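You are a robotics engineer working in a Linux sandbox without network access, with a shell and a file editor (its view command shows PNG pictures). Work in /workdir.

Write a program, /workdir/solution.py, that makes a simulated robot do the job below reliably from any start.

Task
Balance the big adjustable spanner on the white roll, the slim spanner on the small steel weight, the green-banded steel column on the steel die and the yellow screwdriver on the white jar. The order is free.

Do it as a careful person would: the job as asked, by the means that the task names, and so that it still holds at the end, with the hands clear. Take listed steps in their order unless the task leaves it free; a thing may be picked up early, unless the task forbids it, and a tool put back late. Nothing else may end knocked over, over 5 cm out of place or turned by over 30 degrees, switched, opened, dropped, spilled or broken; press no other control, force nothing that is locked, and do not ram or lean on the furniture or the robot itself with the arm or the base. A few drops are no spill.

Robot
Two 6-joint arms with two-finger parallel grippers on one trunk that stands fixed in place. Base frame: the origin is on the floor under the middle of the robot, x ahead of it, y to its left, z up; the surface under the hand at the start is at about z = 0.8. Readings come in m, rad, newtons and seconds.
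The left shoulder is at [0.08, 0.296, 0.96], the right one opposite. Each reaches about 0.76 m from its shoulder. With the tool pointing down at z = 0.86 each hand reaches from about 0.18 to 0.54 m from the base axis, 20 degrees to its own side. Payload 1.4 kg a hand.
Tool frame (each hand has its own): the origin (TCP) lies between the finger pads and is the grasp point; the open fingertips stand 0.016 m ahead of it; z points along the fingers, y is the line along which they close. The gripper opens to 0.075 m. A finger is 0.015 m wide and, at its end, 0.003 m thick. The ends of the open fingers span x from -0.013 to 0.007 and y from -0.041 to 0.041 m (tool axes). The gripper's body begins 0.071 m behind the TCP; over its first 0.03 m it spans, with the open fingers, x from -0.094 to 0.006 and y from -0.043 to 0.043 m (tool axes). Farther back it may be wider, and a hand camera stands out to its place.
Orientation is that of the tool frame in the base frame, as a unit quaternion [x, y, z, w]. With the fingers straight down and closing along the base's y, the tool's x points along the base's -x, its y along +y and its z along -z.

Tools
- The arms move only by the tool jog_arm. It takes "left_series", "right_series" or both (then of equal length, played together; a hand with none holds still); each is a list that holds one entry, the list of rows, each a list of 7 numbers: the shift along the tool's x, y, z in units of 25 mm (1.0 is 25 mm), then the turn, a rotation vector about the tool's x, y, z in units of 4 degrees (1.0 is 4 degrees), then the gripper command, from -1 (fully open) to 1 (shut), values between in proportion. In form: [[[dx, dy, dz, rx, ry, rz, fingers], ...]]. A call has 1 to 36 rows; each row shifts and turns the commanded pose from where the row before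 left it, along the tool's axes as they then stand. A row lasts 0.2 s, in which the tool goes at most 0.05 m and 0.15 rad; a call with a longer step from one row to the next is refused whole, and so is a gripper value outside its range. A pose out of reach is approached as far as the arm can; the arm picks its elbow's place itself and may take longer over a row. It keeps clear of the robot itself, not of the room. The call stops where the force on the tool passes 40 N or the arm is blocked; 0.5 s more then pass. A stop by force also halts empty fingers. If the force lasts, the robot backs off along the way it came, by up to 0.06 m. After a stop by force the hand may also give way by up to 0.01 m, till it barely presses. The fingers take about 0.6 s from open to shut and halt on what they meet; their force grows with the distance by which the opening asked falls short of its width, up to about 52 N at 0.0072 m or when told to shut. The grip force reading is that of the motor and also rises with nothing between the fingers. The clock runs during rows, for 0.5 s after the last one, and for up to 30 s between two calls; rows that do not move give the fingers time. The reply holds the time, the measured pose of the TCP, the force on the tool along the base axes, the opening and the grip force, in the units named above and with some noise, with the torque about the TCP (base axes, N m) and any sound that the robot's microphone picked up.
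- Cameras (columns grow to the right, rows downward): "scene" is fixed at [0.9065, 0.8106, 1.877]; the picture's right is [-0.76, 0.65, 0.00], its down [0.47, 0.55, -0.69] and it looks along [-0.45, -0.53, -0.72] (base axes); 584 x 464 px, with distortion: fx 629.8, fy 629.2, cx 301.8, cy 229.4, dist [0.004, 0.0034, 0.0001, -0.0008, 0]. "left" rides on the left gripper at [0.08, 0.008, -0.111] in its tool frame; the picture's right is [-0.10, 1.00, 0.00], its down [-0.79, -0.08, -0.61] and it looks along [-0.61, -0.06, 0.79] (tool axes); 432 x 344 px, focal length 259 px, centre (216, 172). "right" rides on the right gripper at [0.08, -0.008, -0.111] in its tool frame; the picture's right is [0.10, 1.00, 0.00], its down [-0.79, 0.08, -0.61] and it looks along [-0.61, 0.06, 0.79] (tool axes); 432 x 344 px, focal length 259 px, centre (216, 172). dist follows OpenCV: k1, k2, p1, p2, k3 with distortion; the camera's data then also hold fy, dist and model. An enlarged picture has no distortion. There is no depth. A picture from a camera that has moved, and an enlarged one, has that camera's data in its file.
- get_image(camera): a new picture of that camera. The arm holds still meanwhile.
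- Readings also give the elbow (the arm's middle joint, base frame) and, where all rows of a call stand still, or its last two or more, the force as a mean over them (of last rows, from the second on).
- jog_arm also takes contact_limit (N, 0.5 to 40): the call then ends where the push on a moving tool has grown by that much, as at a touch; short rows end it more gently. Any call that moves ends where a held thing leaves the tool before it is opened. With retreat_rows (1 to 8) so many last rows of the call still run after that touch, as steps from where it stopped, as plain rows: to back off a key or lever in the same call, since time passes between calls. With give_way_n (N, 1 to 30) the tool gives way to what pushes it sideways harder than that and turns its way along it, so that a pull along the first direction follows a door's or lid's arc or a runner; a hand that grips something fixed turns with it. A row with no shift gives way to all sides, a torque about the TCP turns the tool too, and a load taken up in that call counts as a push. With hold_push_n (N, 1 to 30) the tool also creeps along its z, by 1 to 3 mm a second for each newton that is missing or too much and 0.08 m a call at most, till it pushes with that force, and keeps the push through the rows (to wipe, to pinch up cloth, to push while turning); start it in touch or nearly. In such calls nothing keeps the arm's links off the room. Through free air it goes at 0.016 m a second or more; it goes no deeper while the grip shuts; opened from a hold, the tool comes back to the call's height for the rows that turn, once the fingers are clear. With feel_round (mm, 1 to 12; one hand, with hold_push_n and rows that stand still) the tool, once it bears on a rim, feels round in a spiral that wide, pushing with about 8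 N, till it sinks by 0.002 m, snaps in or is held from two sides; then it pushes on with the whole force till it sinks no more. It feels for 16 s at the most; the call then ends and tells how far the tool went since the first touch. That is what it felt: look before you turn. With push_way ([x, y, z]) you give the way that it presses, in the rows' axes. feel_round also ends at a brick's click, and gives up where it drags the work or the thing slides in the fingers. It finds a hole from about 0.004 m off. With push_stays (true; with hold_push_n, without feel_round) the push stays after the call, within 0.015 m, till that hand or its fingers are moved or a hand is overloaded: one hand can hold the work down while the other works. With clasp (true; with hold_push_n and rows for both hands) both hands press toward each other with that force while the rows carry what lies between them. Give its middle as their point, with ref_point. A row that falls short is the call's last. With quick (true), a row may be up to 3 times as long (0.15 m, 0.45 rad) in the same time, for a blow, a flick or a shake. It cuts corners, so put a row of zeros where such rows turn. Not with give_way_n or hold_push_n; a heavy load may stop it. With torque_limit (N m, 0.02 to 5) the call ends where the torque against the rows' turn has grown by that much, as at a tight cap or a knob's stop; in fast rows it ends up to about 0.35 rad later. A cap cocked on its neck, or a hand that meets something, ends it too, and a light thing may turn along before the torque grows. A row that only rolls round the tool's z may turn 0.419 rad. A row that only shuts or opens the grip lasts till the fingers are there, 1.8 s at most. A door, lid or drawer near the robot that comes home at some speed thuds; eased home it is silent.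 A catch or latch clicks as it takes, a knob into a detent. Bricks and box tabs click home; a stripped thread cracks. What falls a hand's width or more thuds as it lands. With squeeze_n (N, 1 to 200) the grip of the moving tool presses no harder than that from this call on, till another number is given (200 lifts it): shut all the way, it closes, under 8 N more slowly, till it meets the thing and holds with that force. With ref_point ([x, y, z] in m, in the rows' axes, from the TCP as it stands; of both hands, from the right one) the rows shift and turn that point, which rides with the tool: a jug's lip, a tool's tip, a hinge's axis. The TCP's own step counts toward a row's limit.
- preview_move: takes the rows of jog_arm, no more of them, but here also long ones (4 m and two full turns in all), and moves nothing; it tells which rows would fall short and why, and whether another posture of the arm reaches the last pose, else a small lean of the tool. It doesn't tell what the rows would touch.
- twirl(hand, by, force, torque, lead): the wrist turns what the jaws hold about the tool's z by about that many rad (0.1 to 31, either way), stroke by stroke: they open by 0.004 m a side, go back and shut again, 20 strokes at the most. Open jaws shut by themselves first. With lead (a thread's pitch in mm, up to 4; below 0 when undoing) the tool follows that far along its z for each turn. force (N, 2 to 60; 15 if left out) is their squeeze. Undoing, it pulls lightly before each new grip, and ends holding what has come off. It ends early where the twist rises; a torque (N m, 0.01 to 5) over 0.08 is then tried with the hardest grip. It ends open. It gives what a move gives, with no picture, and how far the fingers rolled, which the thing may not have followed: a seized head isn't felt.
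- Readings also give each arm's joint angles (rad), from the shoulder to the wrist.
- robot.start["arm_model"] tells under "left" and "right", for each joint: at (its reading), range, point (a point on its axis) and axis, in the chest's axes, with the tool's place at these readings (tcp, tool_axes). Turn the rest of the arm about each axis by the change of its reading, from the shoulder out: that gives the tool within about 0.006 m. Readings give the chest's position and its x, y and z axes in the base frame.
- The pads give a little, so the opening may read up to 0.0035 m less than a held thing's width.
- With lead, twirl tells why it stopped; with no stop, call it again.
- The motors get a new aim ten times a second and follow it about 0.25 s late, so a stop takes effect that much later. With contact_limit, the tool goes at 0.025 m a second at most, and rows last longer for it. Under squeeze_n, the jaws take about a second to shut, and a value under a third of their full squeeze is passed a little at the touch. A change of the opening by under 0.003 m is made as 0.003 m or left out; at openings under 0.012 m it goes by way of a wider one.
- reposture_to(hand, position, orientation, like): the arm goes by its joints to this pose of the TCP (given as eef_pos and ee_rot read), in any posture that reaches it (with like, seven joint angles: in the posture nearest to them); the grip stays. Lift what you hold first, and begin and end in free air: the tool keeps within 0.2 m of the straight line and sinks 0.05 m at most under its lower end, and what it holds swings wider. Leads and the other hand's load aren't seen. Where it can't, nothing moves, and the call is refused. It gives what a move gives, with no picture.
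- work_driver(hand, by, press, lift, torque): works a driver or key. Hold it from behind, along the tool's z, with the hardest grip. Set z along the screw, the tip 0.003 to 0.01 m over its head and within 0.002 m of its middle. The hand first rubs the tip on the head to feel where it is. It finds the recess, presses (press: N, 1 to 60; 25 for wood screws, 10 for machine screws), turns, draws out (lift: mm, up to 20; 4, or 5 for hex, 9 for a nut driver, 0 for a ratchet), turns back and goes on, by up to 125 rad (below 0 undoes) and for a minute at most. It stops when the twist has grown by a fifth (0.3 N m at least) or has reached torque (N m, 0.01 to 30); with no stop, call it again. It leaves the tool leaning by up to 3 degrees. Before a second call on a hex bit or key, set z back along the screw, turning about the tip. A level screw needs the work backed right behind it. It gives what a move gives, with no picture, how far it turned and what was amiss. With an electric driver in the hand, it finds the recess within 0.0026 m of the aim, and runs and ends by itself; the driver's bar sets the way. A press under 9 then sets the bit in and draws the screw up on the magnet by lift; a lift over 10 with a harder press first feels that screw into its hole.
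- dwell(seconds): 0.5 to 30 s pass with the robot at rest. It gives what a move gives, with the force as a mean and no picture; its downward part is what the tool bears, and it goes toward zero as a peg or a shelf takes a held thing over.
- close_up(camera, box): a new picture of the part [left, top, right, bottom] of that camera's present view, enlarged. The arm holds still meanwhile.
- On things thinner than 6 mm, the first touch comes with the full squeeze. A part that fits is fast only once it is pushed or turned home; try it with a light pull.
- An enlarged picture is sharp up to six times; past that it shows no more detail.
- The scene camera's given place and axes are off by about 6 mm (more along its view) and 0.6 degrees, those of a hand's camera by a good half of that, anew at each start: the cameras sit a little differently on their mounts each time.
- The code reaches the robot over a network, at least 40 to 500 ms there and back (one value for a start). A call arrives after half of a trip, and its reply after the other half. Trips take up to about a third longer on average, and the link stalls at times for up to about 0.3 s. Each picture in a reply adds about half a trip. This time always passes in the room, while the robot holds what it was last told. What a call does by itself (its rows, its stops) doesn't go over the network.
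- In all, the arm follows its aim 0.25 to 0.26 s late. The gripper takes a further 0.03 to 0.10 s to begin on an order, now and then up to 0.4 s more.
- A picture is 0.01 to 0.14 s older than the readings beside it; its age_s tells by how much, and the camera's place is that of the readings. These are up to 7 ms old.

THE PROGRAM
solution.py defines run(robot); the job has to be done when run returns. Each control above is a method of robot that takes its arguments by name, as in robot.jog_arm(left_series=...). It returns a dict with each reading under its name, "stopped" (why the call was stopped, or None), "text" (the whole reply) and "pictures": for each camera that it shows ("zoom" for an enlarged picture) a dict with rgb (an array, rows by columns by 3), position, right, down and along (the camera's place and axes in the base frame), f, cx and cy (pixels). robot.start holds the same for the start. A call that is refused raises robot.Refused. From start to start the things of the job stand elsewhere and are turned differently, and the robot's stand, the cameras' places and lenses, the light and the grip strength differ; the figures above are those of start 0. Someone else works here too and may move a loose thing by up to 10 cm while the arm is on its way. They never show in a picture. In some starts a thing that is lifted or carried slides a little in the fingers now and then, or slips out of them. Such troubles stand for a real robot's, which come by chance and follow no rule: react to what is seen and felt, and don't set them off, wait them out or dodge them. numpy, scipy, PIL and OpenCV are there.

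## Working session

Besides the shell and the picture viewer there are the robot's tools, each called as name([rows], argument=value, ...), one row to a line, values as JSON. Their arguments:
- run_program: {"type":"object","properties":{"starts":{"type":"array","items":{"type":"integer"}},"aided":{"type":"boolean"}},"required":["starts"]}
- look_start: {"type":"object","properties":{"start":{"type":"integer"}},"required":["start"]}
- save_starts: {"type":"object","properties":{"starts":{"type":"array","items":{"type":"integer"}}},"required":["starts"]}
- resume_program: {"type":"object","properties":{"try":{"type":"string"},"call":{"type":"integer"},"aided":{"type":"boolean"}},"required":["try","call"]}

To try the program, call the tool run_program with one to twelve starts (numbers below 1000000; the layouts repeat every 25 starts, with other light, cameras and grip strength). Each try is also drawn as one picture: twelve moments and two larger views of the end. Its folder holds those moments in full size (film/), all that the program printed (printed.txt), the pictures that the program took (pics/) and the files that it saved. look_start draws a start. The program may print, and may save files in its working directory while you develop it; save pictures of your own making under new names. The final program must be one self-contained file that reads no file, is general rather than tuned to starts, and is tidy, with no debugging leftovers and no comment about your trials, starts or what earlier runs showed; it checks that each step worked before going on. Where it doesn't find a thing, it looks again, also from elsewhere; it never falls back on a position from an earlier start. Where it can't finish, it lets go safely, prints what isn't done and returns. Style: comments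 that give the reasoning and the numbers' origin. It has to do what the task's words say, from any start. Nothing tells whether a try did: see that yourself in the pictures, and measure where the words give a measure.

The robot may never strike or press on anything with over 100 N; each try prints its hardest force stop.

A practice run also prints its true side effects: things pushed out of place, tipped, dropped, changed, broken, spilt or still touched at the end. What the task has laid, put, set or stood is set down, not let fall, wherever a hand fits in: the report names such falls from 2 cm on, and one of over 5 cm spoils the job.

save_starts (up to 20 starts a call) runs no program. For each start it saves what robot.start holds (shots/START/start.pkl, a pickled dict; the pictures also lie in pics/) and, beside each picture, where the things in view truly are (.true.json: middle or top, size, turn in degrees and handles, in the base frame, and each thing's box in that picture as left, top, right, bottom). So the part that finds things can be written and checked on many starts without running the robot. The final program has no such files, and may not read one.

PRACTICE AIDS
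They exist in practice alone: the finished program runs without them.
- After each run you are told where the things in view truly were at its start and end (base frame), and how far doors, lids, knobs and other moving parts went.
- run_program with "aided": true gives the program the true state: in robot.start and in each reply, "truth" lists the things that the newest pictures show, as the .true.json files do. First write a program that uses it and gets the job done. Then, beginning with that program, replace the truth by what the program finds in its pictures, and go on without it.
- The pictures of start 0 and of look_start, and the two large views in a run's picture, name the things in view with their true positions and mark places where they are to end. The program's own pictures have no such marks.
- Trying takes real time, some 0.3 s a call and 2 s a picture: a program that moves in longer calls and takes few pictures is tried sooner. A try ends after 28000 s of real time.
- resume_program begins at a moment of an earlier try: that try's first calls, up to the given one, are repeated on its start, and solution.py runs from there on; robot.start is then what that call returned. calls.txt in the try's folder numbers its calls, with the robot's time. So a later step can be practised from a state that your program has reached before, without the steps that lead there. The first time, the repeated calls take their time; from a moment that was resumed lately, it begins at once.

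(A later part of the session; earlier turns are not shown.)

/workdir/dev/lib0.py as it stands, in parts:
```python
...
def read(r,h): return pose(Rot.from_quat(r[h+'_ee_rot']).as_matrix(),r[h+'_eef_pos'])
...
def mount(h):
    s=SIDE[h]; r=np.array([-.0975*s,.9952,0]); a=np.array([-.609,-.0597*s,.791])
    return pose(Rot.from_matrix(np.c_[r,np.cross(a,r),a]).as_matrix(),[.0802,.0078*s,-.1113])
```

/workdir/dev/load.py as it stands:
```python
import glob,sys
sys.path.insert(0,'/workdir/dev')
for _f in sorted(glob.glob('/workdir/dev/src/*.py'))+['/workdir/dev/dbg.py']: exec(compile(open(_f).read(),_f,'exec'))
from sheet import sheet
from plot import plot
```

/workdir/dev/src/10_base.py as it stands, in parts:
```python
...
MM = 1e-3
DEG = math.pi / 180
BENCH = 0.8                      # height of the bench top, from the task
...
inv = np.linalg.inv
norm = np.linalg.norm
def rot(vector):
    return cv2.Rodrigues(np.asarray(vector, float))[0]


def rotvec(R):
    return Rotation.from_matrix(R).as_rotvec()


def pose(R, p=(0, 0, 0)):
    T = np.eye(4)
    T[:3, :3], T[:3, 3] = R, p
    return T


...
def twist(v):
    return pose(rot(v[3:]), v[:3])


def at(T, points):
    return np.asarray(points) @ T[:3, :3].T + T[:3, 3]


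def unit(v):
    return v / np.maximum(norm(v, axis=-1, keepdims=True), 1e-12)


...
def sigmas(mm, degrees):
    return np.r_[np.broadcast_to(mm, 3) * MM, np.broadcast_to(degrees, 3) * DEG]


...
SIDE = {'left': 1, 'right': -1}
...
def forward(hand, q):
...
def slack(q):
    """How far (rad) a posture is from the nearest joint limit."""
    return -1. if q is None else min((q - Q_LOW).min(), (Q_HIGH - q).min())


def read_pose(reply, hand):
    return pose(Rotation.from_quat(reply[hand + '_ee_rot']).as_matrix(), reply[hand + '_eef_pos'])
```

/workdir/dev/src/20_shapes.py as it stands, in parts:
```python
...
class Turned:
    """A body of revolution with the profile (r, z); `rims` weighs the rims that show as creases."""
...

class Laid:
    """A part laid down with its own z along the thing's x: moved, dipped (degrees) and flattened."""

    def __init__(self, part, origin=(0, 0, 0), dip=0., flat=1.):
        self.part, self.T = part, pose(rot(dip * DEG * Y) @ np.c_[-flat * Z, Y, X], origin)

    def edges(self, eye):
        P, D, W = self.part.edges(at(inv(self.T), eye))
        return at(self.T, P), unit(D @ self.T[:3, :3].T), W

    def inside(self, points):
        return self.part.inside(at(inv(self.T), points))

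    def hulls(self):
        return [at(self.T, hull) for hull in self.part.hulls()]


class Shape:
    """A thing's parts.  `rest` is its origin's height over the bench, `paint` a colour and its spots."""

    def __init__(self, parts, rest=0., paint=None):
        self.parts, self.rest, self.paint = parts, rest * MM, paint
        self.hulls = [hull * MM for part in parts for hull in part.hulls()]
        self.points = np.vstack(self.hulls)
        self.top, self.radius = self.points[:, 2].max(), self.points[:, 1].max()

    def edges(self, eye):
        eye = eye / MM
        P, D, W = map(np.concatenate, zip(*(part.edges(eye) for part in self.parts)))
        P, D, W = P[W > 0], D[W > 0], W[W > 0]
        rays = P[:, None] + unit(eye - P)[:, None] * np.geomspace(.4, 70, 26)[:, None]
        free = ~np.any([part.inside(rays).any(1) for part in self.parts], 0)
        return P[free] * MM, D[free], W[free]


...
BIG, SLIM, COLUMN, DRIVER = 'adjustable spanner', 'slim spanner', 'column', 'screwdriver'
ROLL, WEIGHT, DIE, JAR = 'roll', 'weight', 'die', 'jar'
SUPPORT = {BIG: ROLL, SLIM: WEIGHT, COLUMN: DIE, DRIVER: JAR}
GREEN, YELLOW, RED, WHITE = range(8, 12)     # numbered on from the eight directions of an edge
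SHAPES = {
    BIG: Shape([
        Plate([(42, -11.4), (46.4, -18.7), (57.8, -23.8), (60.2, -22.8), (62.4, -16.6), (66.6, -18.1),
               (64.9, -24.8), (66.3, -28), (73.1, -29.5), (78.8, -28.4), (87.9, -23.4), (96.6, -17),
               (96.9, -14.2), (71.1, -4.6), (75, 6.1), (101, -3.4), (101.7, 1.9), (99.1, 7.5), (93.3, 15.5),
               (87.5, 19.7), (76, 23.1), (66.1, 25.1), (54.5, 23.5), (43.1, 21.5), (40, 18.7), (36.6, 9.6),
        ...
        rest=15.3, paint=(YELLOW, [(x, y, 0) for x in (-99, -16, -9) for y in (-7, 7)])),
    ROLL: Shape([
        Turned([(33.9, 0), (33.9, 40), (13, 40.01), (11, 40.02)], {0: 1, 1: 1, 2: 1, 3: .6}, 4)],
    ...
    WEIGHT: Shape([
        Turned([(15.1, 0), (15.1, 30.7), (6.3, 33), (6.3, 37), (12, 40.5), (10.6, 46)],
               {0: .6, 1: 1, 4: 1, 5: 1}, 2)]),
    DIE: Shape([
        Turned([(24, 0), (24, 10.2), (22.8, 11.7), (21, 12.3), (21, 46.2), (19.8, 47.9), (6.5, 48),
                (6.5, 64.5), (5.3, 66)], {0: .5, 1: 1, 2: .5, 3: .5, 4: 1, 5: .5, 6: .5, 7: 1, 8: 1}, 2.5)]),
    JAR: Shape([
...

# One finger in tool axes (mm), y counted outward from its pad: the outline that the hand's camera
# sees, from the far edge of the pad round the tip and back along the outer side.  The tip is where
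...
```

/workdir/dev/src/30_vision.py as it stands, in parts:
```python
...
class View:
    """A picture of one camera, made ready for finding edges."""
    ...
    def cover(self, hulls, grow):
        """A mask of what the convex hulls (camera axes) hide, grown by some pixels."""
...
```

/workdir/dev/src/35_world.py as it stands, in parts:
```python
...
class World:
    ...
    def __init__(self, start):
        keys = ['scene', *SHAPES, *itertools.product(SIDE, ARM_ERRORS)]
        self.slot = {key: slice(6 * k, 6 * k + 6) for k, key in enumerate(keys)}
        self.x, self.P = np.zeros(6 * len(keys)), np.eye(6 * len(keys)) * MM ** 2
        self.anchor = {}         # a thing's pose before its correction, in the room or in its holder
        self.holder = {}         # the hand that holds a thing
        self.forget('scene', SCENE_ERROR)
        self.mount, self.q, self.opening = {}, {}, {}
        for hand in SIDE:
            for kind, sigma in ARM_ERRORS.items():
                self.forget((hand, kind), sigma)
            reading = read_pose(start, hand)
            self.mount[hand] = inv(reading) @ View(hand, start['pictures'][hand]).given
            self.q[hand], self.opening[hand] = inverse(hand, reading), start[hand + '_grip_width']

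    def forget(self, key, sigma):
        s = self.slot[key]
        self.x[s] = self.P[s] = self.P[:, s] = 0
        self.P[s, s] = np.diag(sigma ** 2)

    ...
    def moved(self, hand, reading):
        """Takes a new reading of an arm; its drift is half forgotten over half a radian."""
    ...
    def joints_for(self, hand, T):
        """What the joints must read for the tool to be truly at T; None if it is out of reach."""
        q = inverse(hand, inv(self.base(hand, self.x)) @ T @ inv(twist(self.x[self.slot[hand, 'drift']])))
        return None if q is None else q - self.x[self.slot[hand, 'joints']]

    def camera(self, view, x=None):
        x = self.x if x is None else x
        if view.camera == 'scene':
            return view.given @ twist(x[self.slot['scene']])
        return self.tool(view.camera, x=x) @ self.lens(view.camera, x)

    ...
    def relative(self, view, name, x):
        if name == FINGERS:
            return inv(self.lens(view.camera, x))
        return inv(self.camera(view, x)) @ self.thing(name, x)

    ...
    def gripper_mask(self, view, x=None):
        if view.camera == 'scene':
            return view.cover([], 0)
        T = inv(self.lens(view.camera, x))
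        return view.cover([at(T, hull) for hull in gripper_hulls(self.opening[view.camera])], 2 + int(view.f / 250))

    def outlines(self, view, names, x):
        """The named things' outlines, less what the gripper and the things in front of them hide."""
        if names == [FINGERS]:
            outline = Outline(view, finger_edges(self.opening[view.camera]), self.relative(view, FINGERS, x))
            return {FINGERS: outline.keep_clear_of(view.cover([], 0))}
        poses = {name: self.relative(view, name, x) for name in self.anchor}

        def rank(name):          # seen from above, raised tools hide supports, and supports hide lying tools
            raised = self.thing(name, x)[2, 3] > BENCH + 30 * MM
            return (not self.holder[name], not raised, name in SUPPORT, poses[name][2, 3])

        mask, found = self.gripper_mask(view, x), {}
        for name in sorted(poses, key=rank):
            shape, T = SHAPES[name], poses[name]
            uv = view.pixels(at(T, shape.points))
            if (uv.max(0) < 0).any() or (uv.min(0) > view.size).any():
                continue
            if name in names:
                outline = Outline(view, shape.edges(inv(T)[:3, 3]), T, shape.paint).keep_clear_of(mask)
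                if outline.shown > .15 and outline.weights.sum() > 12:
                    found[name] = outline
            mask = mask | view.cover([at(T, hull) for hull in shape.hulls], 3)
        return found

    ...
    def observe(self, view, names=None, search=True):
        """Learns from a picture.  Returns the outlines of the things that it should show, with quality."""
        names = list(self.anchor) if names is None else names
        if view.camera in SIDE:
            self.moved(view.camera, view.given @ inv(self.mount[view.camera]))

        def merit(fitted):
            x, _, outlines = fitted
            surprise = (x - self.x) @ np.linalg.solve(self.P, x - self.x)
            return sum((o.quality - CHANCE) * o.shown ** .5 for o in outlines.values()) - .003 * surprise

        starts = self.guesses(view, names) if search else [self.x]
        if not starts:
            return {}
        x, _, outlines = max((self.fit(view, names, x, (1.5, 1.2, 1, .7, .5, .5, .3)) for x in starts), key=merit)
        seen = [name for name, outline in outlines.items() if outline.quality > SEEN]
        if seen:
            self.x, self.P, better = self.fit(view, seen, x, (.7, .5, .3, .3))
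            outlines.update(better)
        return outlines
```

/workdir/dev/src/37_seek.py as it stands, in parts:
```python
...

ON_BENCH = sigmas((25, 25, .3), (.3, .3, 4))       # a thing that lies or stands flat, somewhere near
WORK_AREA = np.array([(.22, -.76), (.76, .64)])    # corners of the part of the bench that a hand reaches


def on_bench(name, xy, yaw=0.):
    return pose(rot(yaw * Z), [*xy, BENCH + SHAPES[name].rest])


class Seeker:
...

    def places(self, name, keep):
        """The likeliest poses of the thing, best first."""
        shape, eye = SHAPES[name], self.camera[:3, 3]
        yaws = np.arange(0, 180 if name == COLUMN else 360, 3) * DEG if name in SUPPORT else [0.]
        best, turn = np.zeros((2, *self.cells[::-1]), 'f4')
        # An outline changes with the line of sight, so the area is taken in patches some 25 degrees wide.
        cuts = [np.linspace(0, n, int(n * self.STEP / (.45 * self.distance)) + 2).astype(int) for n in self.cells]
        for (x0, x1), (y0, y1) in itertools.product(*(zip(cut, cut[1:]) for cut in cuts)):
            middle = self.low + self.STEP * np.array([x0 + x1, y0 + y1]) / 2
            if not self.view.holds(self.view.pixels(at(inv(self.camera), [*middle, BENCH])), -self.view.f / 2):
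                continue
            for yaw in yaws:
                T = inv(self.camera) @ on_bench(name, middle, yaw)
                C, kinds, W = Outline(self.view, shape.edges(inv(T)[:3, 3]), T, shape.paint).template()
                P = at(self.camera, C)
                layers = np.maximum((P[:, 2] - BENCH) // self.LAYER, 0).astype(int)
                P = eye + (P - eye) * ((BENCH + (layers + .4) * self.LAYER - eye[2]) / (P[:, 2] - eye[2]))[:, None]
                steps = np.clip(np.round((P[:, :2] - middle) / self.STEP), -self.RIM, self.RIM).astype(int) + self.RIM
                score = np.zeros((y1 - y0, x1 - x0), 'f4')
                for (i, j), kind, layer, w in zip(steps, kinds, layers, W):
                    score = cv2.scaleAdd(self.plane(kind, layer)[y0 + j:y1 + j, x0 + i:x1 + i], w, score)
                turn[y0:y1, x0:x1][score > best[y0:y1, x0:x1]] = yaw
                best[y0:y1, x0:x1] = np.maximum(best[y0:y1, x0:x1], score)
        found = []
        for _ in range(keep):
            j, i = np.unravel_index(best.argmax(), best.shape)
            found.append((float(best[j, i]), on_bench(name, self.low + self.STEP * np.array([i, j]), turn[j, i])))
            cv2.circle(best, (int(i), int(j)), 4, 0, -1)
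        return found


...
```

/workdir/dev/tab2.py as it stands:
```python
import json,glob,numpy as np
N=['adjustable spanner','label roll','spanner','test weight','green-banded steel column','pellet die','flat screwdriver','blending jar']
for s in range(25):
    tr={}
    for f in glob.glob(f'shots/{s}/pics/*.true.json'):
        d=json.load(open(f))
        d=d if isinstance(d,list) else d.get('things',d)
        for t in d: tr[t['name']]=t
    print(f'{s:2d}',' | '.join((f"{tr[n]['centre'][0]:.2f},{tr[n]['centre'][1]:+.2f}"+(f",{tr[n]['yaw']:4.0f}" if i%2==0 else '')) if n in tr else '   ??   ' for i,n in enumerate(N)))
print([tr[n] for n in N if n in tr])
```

View /workdir/viz/s.png

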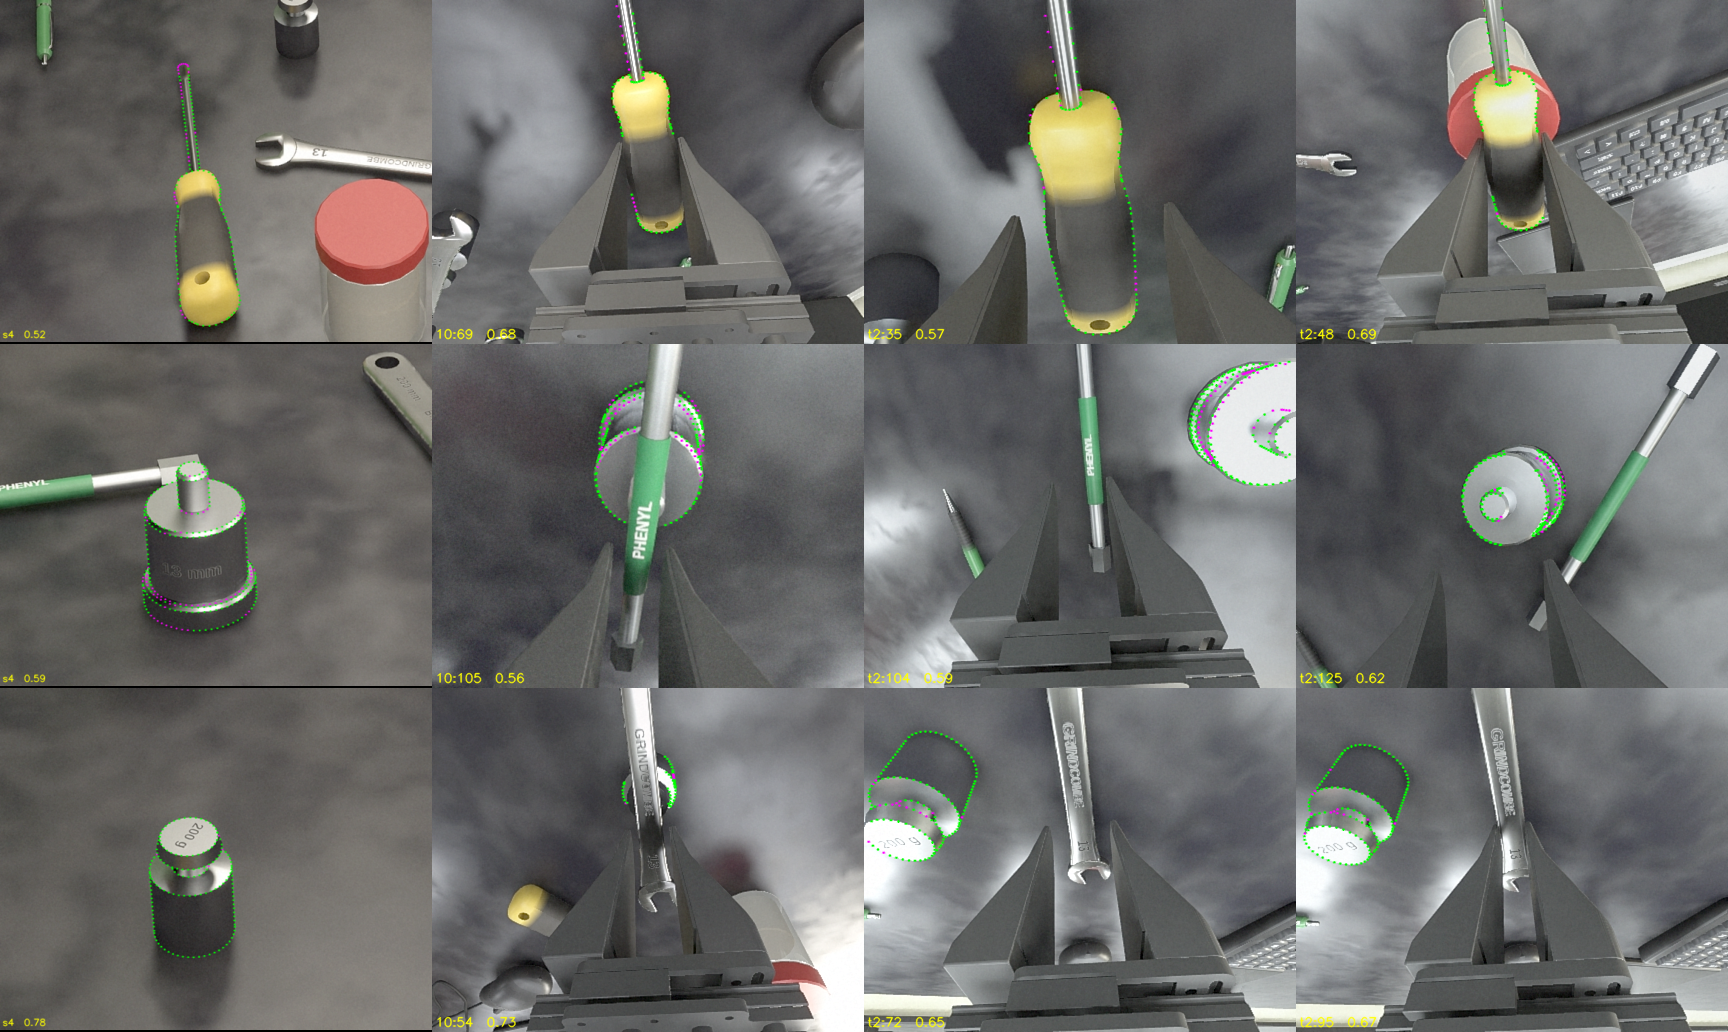

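```bash
cd /workdir; python - <<'E'
p='dev/src/20_shapes.py'; s=open(p).read()
a=s.index('class Laid:'); b=s.index('class Shape:')
s=s[:a]+'''class Moved:
    """A part whose own axes are carried into the thing's by the matrix T."""

    def __init__(self, part, T):
        self.part, self.T = part, T

    def edges(self, eye):
        P, D, W = self.part.edges(at(inv(self.T), eye))
        return at(self.T, P), unit(D @ self.T[:3, :3].T), W

    def inside(self, points):
        return self.part.inside(at(inv(self.T), points))

    def hulls(self):
        return [at(self.T, hull) for hull in self.part.hulls()]


def laid(part, origin=(0, 0, 0), dip=0., flat=1.):
    """A part laid down with its own z along the thing's x, dipping by some degrees and flattened."""
    return Moved(part, pose(rot(dip * DEG * Y) @ np.c_[-flat * Z, Y, X], origin))


'''+s[b:]
s=s.replace('Laid(','laid(')
a=s.index("        laid(Turned([(5, -107)"); b=s.index("    ROLL: Shape([")
s=s[:a]+'''        laid(Turned([(5.2, -107.6), (11.5, -106), (16.3, -100.5), (16.3, -80), (16.2, -60), (15.5, -45), (13, -32),
                     (12.5, -22), (13.9, -13), (11.9, -6.2), (9.8, -4.8), (2.9, -4.7), (2.9, 90), (3.5, 104)],
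                    {11: .5}, 3.5), -3.5 * Z, dip=3.5, flat=.94)],
        rest=15.5, paint=(YELLOW, [(x, y, 0) for x in (-99, -16, -9) for y in (-7, 7)])),
'''+s[b:]
s=s.replace("[(15.1, 0), (15.1, 30.7), (6.3, 33), (6.3, 37), (12, 40.5), (10.6, 46)]","[(15, 0), (15, 30.7), (6.7, 32.4), (6.7, 37.2), (11.9, 40.6), (10.5, 46)]")
s=s.replace('''[(24, 0), (24, 10.2), (22.8, 11.7), (21, 12.3), (21, 46.2), (19.8, 47.9), (6.5, 48),
                (6.5, 64.5), (5.3, 66)]''','''[(24, 0), (24, 9.6), (22.4, 10.9), (21, 11), (21, 46), (20, 47.8), (6.5, 47.9),
                (6.5, 64.4), (5.3, 66)]''')
s=s.replace('''# One finger in tool axes''','''# A spanner that has fallen may lie on its other face, and then shows its mirror image.
TURNED_OVER = {name: Shape([Moved(part, np.diag([1., -1, 1, 1])) for part in SHAPES[name].parts], SHAPES[name].rest / MM)
               for name in (BIG, SLIM)}

# One finger in tool axes''')
open(p,'w').write(s)

p='dev/src/35_world.py'; s=open(p).read()
s=s.replace('''        self.holder = {}         # the hand that holds a thing
''','''        self.holder = {}         # the hand that holds a thing
        self.shape = dict(SHAPES)
''')
s=s.replace('''    def forget(self, key, sigma):''','''    def save(self):
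        return [part.copy() for part in (self.x, self.P, self.anchor, self.holder, self.shape)]

    def restore(self, saved):
        self.x, self.P, self.anchor, self.holder, self.shape = (part.copy() for part in saved)

    def forget(self, key, sigma):''')
s=s.replace("shape, T = SHAPES[name], poses[name]","shape, T = self.shape[name], poses[name]")
s=s.replace('''    def outlines(self, view, names, x):''','''    def taken(self, view):
        """A mask of what the gripper and the known things take up in a view."""
        hulls = [at(self.relative(view, name, self.x), hull) for name in self.anchor for hull in self.shape[name].hulls]
        return self.gripper_mask(view) | view.cover(hulls, 3)

    def outlines(self, view, names, x):''')
s=s.replace('''        if view.camera in SIDE:
            self.moved(view.camera, view.given @ inv(self.mount[view.camera]))

        def merit''','''
        def merit''')
open(p,'w').write(s)

p='dev/src/37_seek.py'; s=open(p).read()
s=s.replace('''def on_bench(name, xy, yaw=0.):
    return pose(rot(yaw * Z), [*xy, BENCH + SHAPES[name].rest])
''','''def on_bench(xy, yaw=0.):
    return pose(rot(yaw * Z), [*xy, BENCH])


def lie(shape, pitch=0., height=0.):
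    """A thing's pose over the spot where it lies: flat, or with one end raised, or on top of something."""
    R = rot(pitch * Y)
    return pose(R, (height - (shape.points @ R[2]).min() if pitch else height + shape.rest) * Z)
''')
s=s.replace('''    def places(self, name, keep):
        """The likeliest poses of the thing, best first."""
        shape, eye = SHAPES[name], self.camera[:3, 3]
        yaws = np.arange(0, 180 if name == COLUMN else 360, 3) * DEG if name in SUPPORT else [0.]
''','''    def places(self, shape, lying, yaws, keep):
        """The likeliest poses of a thing that lies like this, with their scores."""
        eye = self.camera[:3, 3]
''')
s=s.replace("T = inv(self.camera) @ on_bench(name, middle, yaw)","T = inv(self.camera) @ on_bench(middle, yaw) @ lying")
s=s.replace("on_bench(name, self.low + self.STEP * np.array([i, j]), turn[j, i])))","on_bench(self.low + self.STEP * np.array([i, j]), turn[j, i]) @ lying))")
s=s.replace("ON_BENCH = sigmas((25, 25, .3), (.3, .3, 4))       # a thing that lies or stands flat, somewhere near\n","")
open(p,'w').write(s)
E
cat > dev/src/50_arm.py <<'E'
# ---------------------------------------------------------------------------------------------
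# Moving an arm and looking through its camera.

class Trouble(Exception):
    """A step did not work out; the message says what was seen or felt."""


class Arm:
    """The joints are soft and have friction, so every goal is reached by the readings, in steps."""

    def __init__(self, robot, world, hand):
        self.robot, self.world, self.hand = robot, world, hand
        self.reading = read_pose(robot.start, hand)
        self.command = self.reading.copy()       # rows are steps from the commanded pose, so it is tracked
        self.fingers = -1.
        self.load = None                         # the tool in this hand

    @property
    def q(self):
        return self.world.q[self.hand]

    @property
    def opening(self):
        return self.world.opening[self.hand]

    @property
    def tool(self):
        return self.world.tool(self.hand)

    def play(self, poses):
        """Commands the poses one after another, a row for each."""
        for first in range(0, len(poses), 36):
            rows, command = [], self.command
            for T in poses[first:first + 36]:
                step, command = inv(command) @ T, T
                rows.append(np.r_[step[:3, 3] / (25 * MM), rotvec(step[:3, :3]) / (4 * DEG), self.fingers].tolist())
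            try:
                reply = self.robot.jog_arm(**{self.hand + '_series': [rows]})
            except self.robot.Refused as refusal:
                raise Trouble('a move was refused: %s' % refusal)
            self.reading = read_pose(reply, self.hand)
            self.command = self.reading if reply['stopped'] else command
            self.world.moved(self.hand, self.reading)
            self.world.opening[self.hand] = reply[self.hand + '_grip_width']
            if reply['stopped']:
                raise Trouble(reply['stopped'])

    def travel(self, way, speed):
        """Goes through the postures, straight in the joints, at some m/s, easing in and out."""
        corners = [self.command]
        for a, b in zip(way, way[1:]):
            corners += [forward(self.hand, a + (b - a) * t) for t in np.linspace(0, 1, 2 + int(abs(b - a).max() / .05))[1:]]
        steps = [inv(a) @ b for a, b in zip(corners, corners[1:])]
        steps = [np.r_[step[:3, 3], rotvec(step[:3, :3])] for step in steps]
        # A row lasts 0.2 s; a turn counts as the way of a point 0.25 m out.
        rows = np.cumsum([0] + [max(norm(step[:3]), .25 * norm(step[3:]), 1e-6) / (.2 * speed) for step in steps])
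        pace = np.r_[.3, .6, np.ones(int(rows[-1])), .6, .3]
        where = np.interp(np.cumsum(pace) / pace.sum() * rows[-1], rows, np.arange(len(rows)))
        index = np.minimum(where.astype(int), len(steps) - 1)
        self.play([corners[k] @ twist((t - k) * steps[k]) for k, t in zip(index, where)])

    def aim(self, T):
        """The reading at which the tool is truly at T."""
        q = self.world.joints_for(self.hand, T)
        if slack(q) < -.02:
            raise Trouble('a pose is out of the %s arm\'s reach' % self.hand)
        return forward(self.hand, q)

    def nudge(self, move, R=None, pace=8 * MM):
        """Shifts the command by `move` (base axes) and turns it to R, at `pace` a row."""
        turn = np.zeros(3) if R is None else rotvec(R @ self.command[:3, :3].T)
        n = 1 + int(max(norm(move) / pace, norm(turn) / (6 * pace)))
        self.play([pose(rot(turn * t) @ self.command[:3, :3], self.command[:3, 3] + move * t) for t in np.arange(1, n + 1) / n])

    def rise(self, height):
        """Goes straight up.  The first 10 mm or so of the command only take up the joints' friction."""
        goal = self.reading[2, 3] + height
        for extra in 10 * MM, 3 * MM:
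            if self.reading[2, 3] < goal - 4 * MM:
                self.nudge((goal - self.reading[2, 3] + extra) * Z, pace=6 * MM)

    def descend(self, T, within):
        """Comes down to T through free air in ever shorter steps, correcting sideways as it goes."""
        goal = self.aim(T)
        for _ in range(20):
            error = goal[:3, 3] - self.reading[:3, 3]
            height, aside = -error[2], norm(error[:2])
            if height < MM and aside < within:
                return
            if norm(self.command[:3, 3] - self.reading[:3, 3]) > 25 * MM:     # friction makes about half of that
                raise Trouble('the %s hand is held up on its way down' % self.hand)
            # The last mm of the way down are kept until the tool is over its goal.
            spare = height - 2 * max(0., aside - within)
            step = min(height, 1.2 * MM) if height < 2.4 * MM else min(height / 2, 12 * MM)
            self.nudge(np.r_[.75 * error[:2], -step if spare > 0 or height < -2 * MM else 0], goal[:3, :3], pace=6 * MM)
            if height < 0 and aside < 1.5 * within:
                return

    def touch(self, T):
        """Creeps down the last few mm to T, or until the tool bears on something.

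        While it sinks freely, the tool trails its command by a steady amount.  Where it falls 3 mm
        further behind it presses with a few N; that much is then taken back, so that the arm does
        not spring when the fingers open.
        """
        goal, behind, sunk = self.aim(T), 0., MM
        for _ in range(24):
            error = goal[:3, 3] - self.reading[:3, 3]
            if error[2] > -.3 * MM:
                break
            aside = np.clip(.6 * error[:2], -.6 * MM, .6 * MM) * (sunk > .4 * MM)      # never drag what is touched
            was = self.reading[2, 3]
            self.nudge(np.r_[aside, -1.2 * MM])
            sunk = was - self.reading[2, 3]
            behind = max(0., behind + 1.2 * MM - 1.5 * sunk)
            if behind > np.interp(-error[2], (3 * MM, 6 * MM), (3 * MM, 8 * MM)):    # higher up it may be friction
                break
        if behind > MM:
            self.nudge(behind * Z)

    def set_fingers(self, opening):
        """The opening that goes with the next rows."""
        self.fingers = float(1 - 2 * min(opening, 75 * MM) / (75 * MM))

    def grip(self, opening):
        self.set_fingers(opening)
        self.play([self.command] * 3)

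    def view(self):
        return View(self.hand, self.robot.get_image(camera=self.hand)['pictures'][self.hand])


def enlarged(robot, view, pixels, most=4.):
    """A new, enlarged picture of the part of a view that holds these pixels."""
    pixels = np.clip(pixels, 0, view.size)
    low, high = pixels.min(0) - 8, pixels.max(0) + 8
    size = view.size * np.clip(((high - low) / view.size).max(), 1 / most, 1)
    corner = np.clip((low + high - size) / 2, 0, view.size - size)
    reply = robot.close_up(camera=view.camera, box=[int(v) for v in (*corner, *(corner + size))])
    return View(view.camera, reply['pictures']['zoom'])


E
python dev/tab2.py 2>/dev/null | head -30; cat dev/t10.py
```

```text
 0 0.41,+0.10,  43 | 0.52,-0.28 | 0.39,+0.34,  91 | 0.55,+0.17 | 0.56,-0.16,  34 | 0.58,-0.01 | 0.53,+0.30,-153 | 0.35,+0.48
 1 0.39,-0.15,   0 | 0.36,-0.28 | 0.39,+0.20, -81 | 0.53,+0.15 | 0.60,-0.22,  37 | 0.60,-0.04 | 0.59,+0.20, -90 | 0.39,+0.37
 2 0.40,-0.06,  85 | 0.37,-0.27 | 0.44,+0.28,  51 | 0.51,+0.17 | 0.56,-0.04, -98 | 0.49,-0.04 | 0.60,+0.23,  81 | 0.44,+0.50
 3 0.37,-0.04, -72 | 0.37,-0.30 | 0.36,+0.17,-127 | 0.54,+0.06 | 0.57,-0.01,-170 | 0.52,-0.10 | 0.54,+0.25, -90 | 0.41,+0.40
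 4 0.32,-0.39, 102 | 0.51,-0.60 | 0.42,-0.02, -22 | 0.46,-0.14 | 0.51,-0.41,-178 | 0.44,-0.32 | 0.54,-0.03, -90 | 0.45,+0.09
 5 0.31,-0.39,  73 | 0.43,-0.63 | 0.34,-0.09,-113 | 0.44,-0.03 | 0.46,-0.43,  11 | 0.45,-0.36 | 0.54,+0.05, -96 | 0.38,+0.08
 6 0.40,-0.16, -73 | 0.41,-0.49 | 0.44,+0.03, -21 | 0.45,+0.11 | 0.54,-0.30, -62 | 0.52,-0.16 | 0.59,+0.21,  -7 | 0.38,+0.21
 7 0.36,-0.24,  75 | 0.41,-0.51 | 0.50,-0.10,  94 | 0.56,-0.04 | 0.55,-0.41, 119 | 0.46,-0.29 | 0.59,+0.12,  -2 | 0.50,+0.05
 8 0.40,-0.25, -72 | 0.49,-0.53 | 0.41,-0.04,  79 | 0.48,-0.05 | 0.55,-0.38,  -8 | 0.51,-0.26 | 0.60,-0.01,-105 | 0.50,+0.31
 9 0.35,-0.22,  -3 | 0.46,-0.45 | 0.34,+0.15,-158 | 0.37,+0.07 | 0.51,-0.05,   1 | 0.55,-0.12 | 0.52,+0.16,-103 | 0.41,+0.26
10 0.32,-0.15,  75 | 0.32,-0.46 | 0.31,+0.10, -73 | 0.42,+0.10 | 0.49,-0.24,-165 | 0.42,-0.15 | 0.54,+0.24, 108 | 0.39,+0.27
11 0.43,-0.06,  89 | 0.54,-0.29 | 0.47,+0.22,  89 | 0.60,+0.20 | 0.59,+0.10,   0 | 0.55,+0.00 | 0.59,+0.35, -84 | 0.42,+0.43
12 0.36,-0.17, -96 | 0.38,-0.42 | 0.36,+0.28,-104 | 0.56,+0.12 | 0.56,-0.11,  81 | 0.46,-0.05 | 0.52,+0.23, 148 | 0.43,+0.44
13 0.33,-0.28,  89 | 0.51,-0.50 | 0.36,-0.01, -99 | 0.45,-0.04 | 0.52,-0.33,   5 | 0.41,-0.24 | 0.56,-0.04,  83 | 0.45,+0.11
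14 0.41,-0.10, -87 | 0.45,-0.41 | 0.51,+0.06, -85 | 0.64,+0.10 | 0.63,-0.18, 177 | 0.49,-0.10 | 0.56,+0.22,-154 | 0.40,+0.42
15 0.34,-0.25, -96 | 0.36,-0.47 | 0.40,-0.03, 165 | 0.43,-0.11 | 0.56,-0.37,  31 | 0.59,-0.20 | 0.61,-0.02,  30 | 0.50,+0.23
16 0.46,-0.32, -30 | 0.38,-0.58 | 0.41,-0.01, -78 | 0.49,-0.02 | 0.58,-0.45, -10 | 0.46,-0.20 | 0.57,-0.10,  77 | 0.37,+0.15
17 0.44,-0.19,   2 | 0.38,-0.28 | 0.35,+0.20,  67 | 0.44,+0.09 | 0.54,+0.01,-144 | 0.40,-0.10 | 0.54,+0.17, 163 | 0.42,+0.46
18 0.38,-0.22,  93 | 0.44,-0.52 | 0.37,-0.01,  57 | 0.54,-0.12 | 0.56,-0.36,-175 | 0.52,-0.28 | 0.56,-0.04,-173 | 0.51,+0.14
19 0.35,-0.20,  95 | 0.36,-0.38 | 0.40,-0.04,-162 | 0.48,+0.08 | 0.53,-0.24,   9 | 0.48,-0.15 | 0.60,+0.07,  98 | 0.49,+0.17
20 0.38,-0.32,  86 | 0.34,-0.53 | 0.35,-0.06,-100 | 0.47,+0.02 | 0.56,-0.37,-129 | 0.53,-0.15 | 0.55,+0.17,  47 | 0.42,+0.32
21 0.42,-0.10,-104 | 0.56,-0.40 | 0.42,+0.14, -99 | 0.48,+0.11 | 0.62,-0.23, 171 | 0.57,-0.12 | 0.55,+0.14, 101 | 0.40,+0.35
22 0.35,-0.20,  74 | 0.35,-0.52 | 0.44,+0.04, 139 | 0.47,-0.09 | 0.57,-0.20,  76 | 0.56,-0.36 | 0.59,+0.06, 115 | 0.51,+0.29
23 0.38,-0.24,-102 | 0.35,-0.43 | 0.47,+0.01,  15 | 0.34,+0.09 | 0.56,-0.22, 118 | 0.49,-0.09 | 0.56,+0.24, -88 | 0.46,+0.26
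24 0.36,-0.25, -64 | 0.40,-0.44 | 0.45,-0.06, 174 | 0.57,+0.01 | 0.53,-0.36,  64 | 0.51,-0.23 | 0.62,+0.14, -14 | 0.49,+0.28
[{'name': 'adjustable spanner', 'centre': [0.365, -0.252, 0.808], 'size': [0.208, 0.056, 0.015], 'yaw': -64.0, 'tilt': 0, 'foot_top_z': [0.8, 0.815], 'handles': [[0.349, -0.218, 0.805]], 'box': [0, 116, 42, 155]}, {'name': 'label roll', 'centre': [0.396, -0.444, 0.82], 'size': [0.068, 0.068, 0.04], 'yaw': 167.0, 'tilt': 0, 'foot_top_z': [0.8, 0.84]}, {'name': 'spanner', 'centre': [0.454, -0.058, 0.804], 'size': [0.174, 0.03, 0.009], 'yaw': 174.0, 'tilt': 1, 'foot_top_z': [0.798, 0.809], 'handles': [[0.453, -0.057, 0.804]], 'box': [119, 147, 139, 168]}, {'name': 'test weight', 'centre': [0.566, 0.011, 0.823], 'size': [0.03, 0.03, 0.046], 'yaw': 138.0, 'tilt': 0, 'foot_top_z': [0.8, 0.846], 'box': [177, 231, 195, 261]}, {'name': 'green-banded steel column', 'centre': [0.526, -0.363, 0.807], 'size': [0.156, 0.012, 0.014], 'yaw': 64.0, 'tilt': 0, 'foot_top_z': [0.8, 0.813], 'box': [0, 236, 21, 247]}, {'name': 'pellet die', 'centre': [0.505, -0.231, 0.833], 'size': [0.048, 0.048, 0.066], 'yaw': 54.0, 'tilt': 0, 'foot_top_z': [0.8, 0.866], 'box': [16, 210, 60, 253]}, {'name': 'flat screwdriver', 'centre': [0.617, 0.143, 0.815], 'size': [0.214, 0.034, 0.031], 'yaw': -14.0, 'tilt': 0, 'foot_top_z': [0.8, 0.831], 'handles': [[0.558, 0.157, 0.815]], 'box': [243, 216, 283, 278]}, {'name': 'blending jar', 'centre': [0.495, 0.278, 0.842], 'size': [0.062, 0.062, 0.085], 'yaw': -129.0, 'tilt': 0, 'foot_top_z': [0.8, 0.885], 'box': [331, 190, 385, 240]}]
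exec(open('dev/load.py').read())
import json
for s in map(int,sys.argv[1:]):
    st=pickle.load(open(f'shots/{s}/start.pkl','rb')); w=World(st); tr={}
    for f in glob.glob(f'shots/{s}/pics/*.true.json'):
        d=json.load(open(f)); tr.update(true_poses({'truth':d if isinstance(d,list) else d['things']}))
    for n,T in tr.items(): w.put(n,T,ON_BENCH)
    p=Planner(w); p.note_free_ground(); t=time.time(); p.next_move(list(SUPPORT)); c,ms=p.last
    def desc(m):
        z=m.grasp[:3,2]; fl=int(m.grasp[0,0]>0); return '%s %s f%d l%3d t%3d %.1f'%(m.name[:3],m.hand[0],fl,round(math.asin(z[0])/DEG*(-1)**fl),round(math.atan2(z[1],-z[2])/DEG),m.cost)
    print('%2d %.0fs %5.1f'%(s,time.time()-t,c),' | '.join(desc(m) for m in ms))
```

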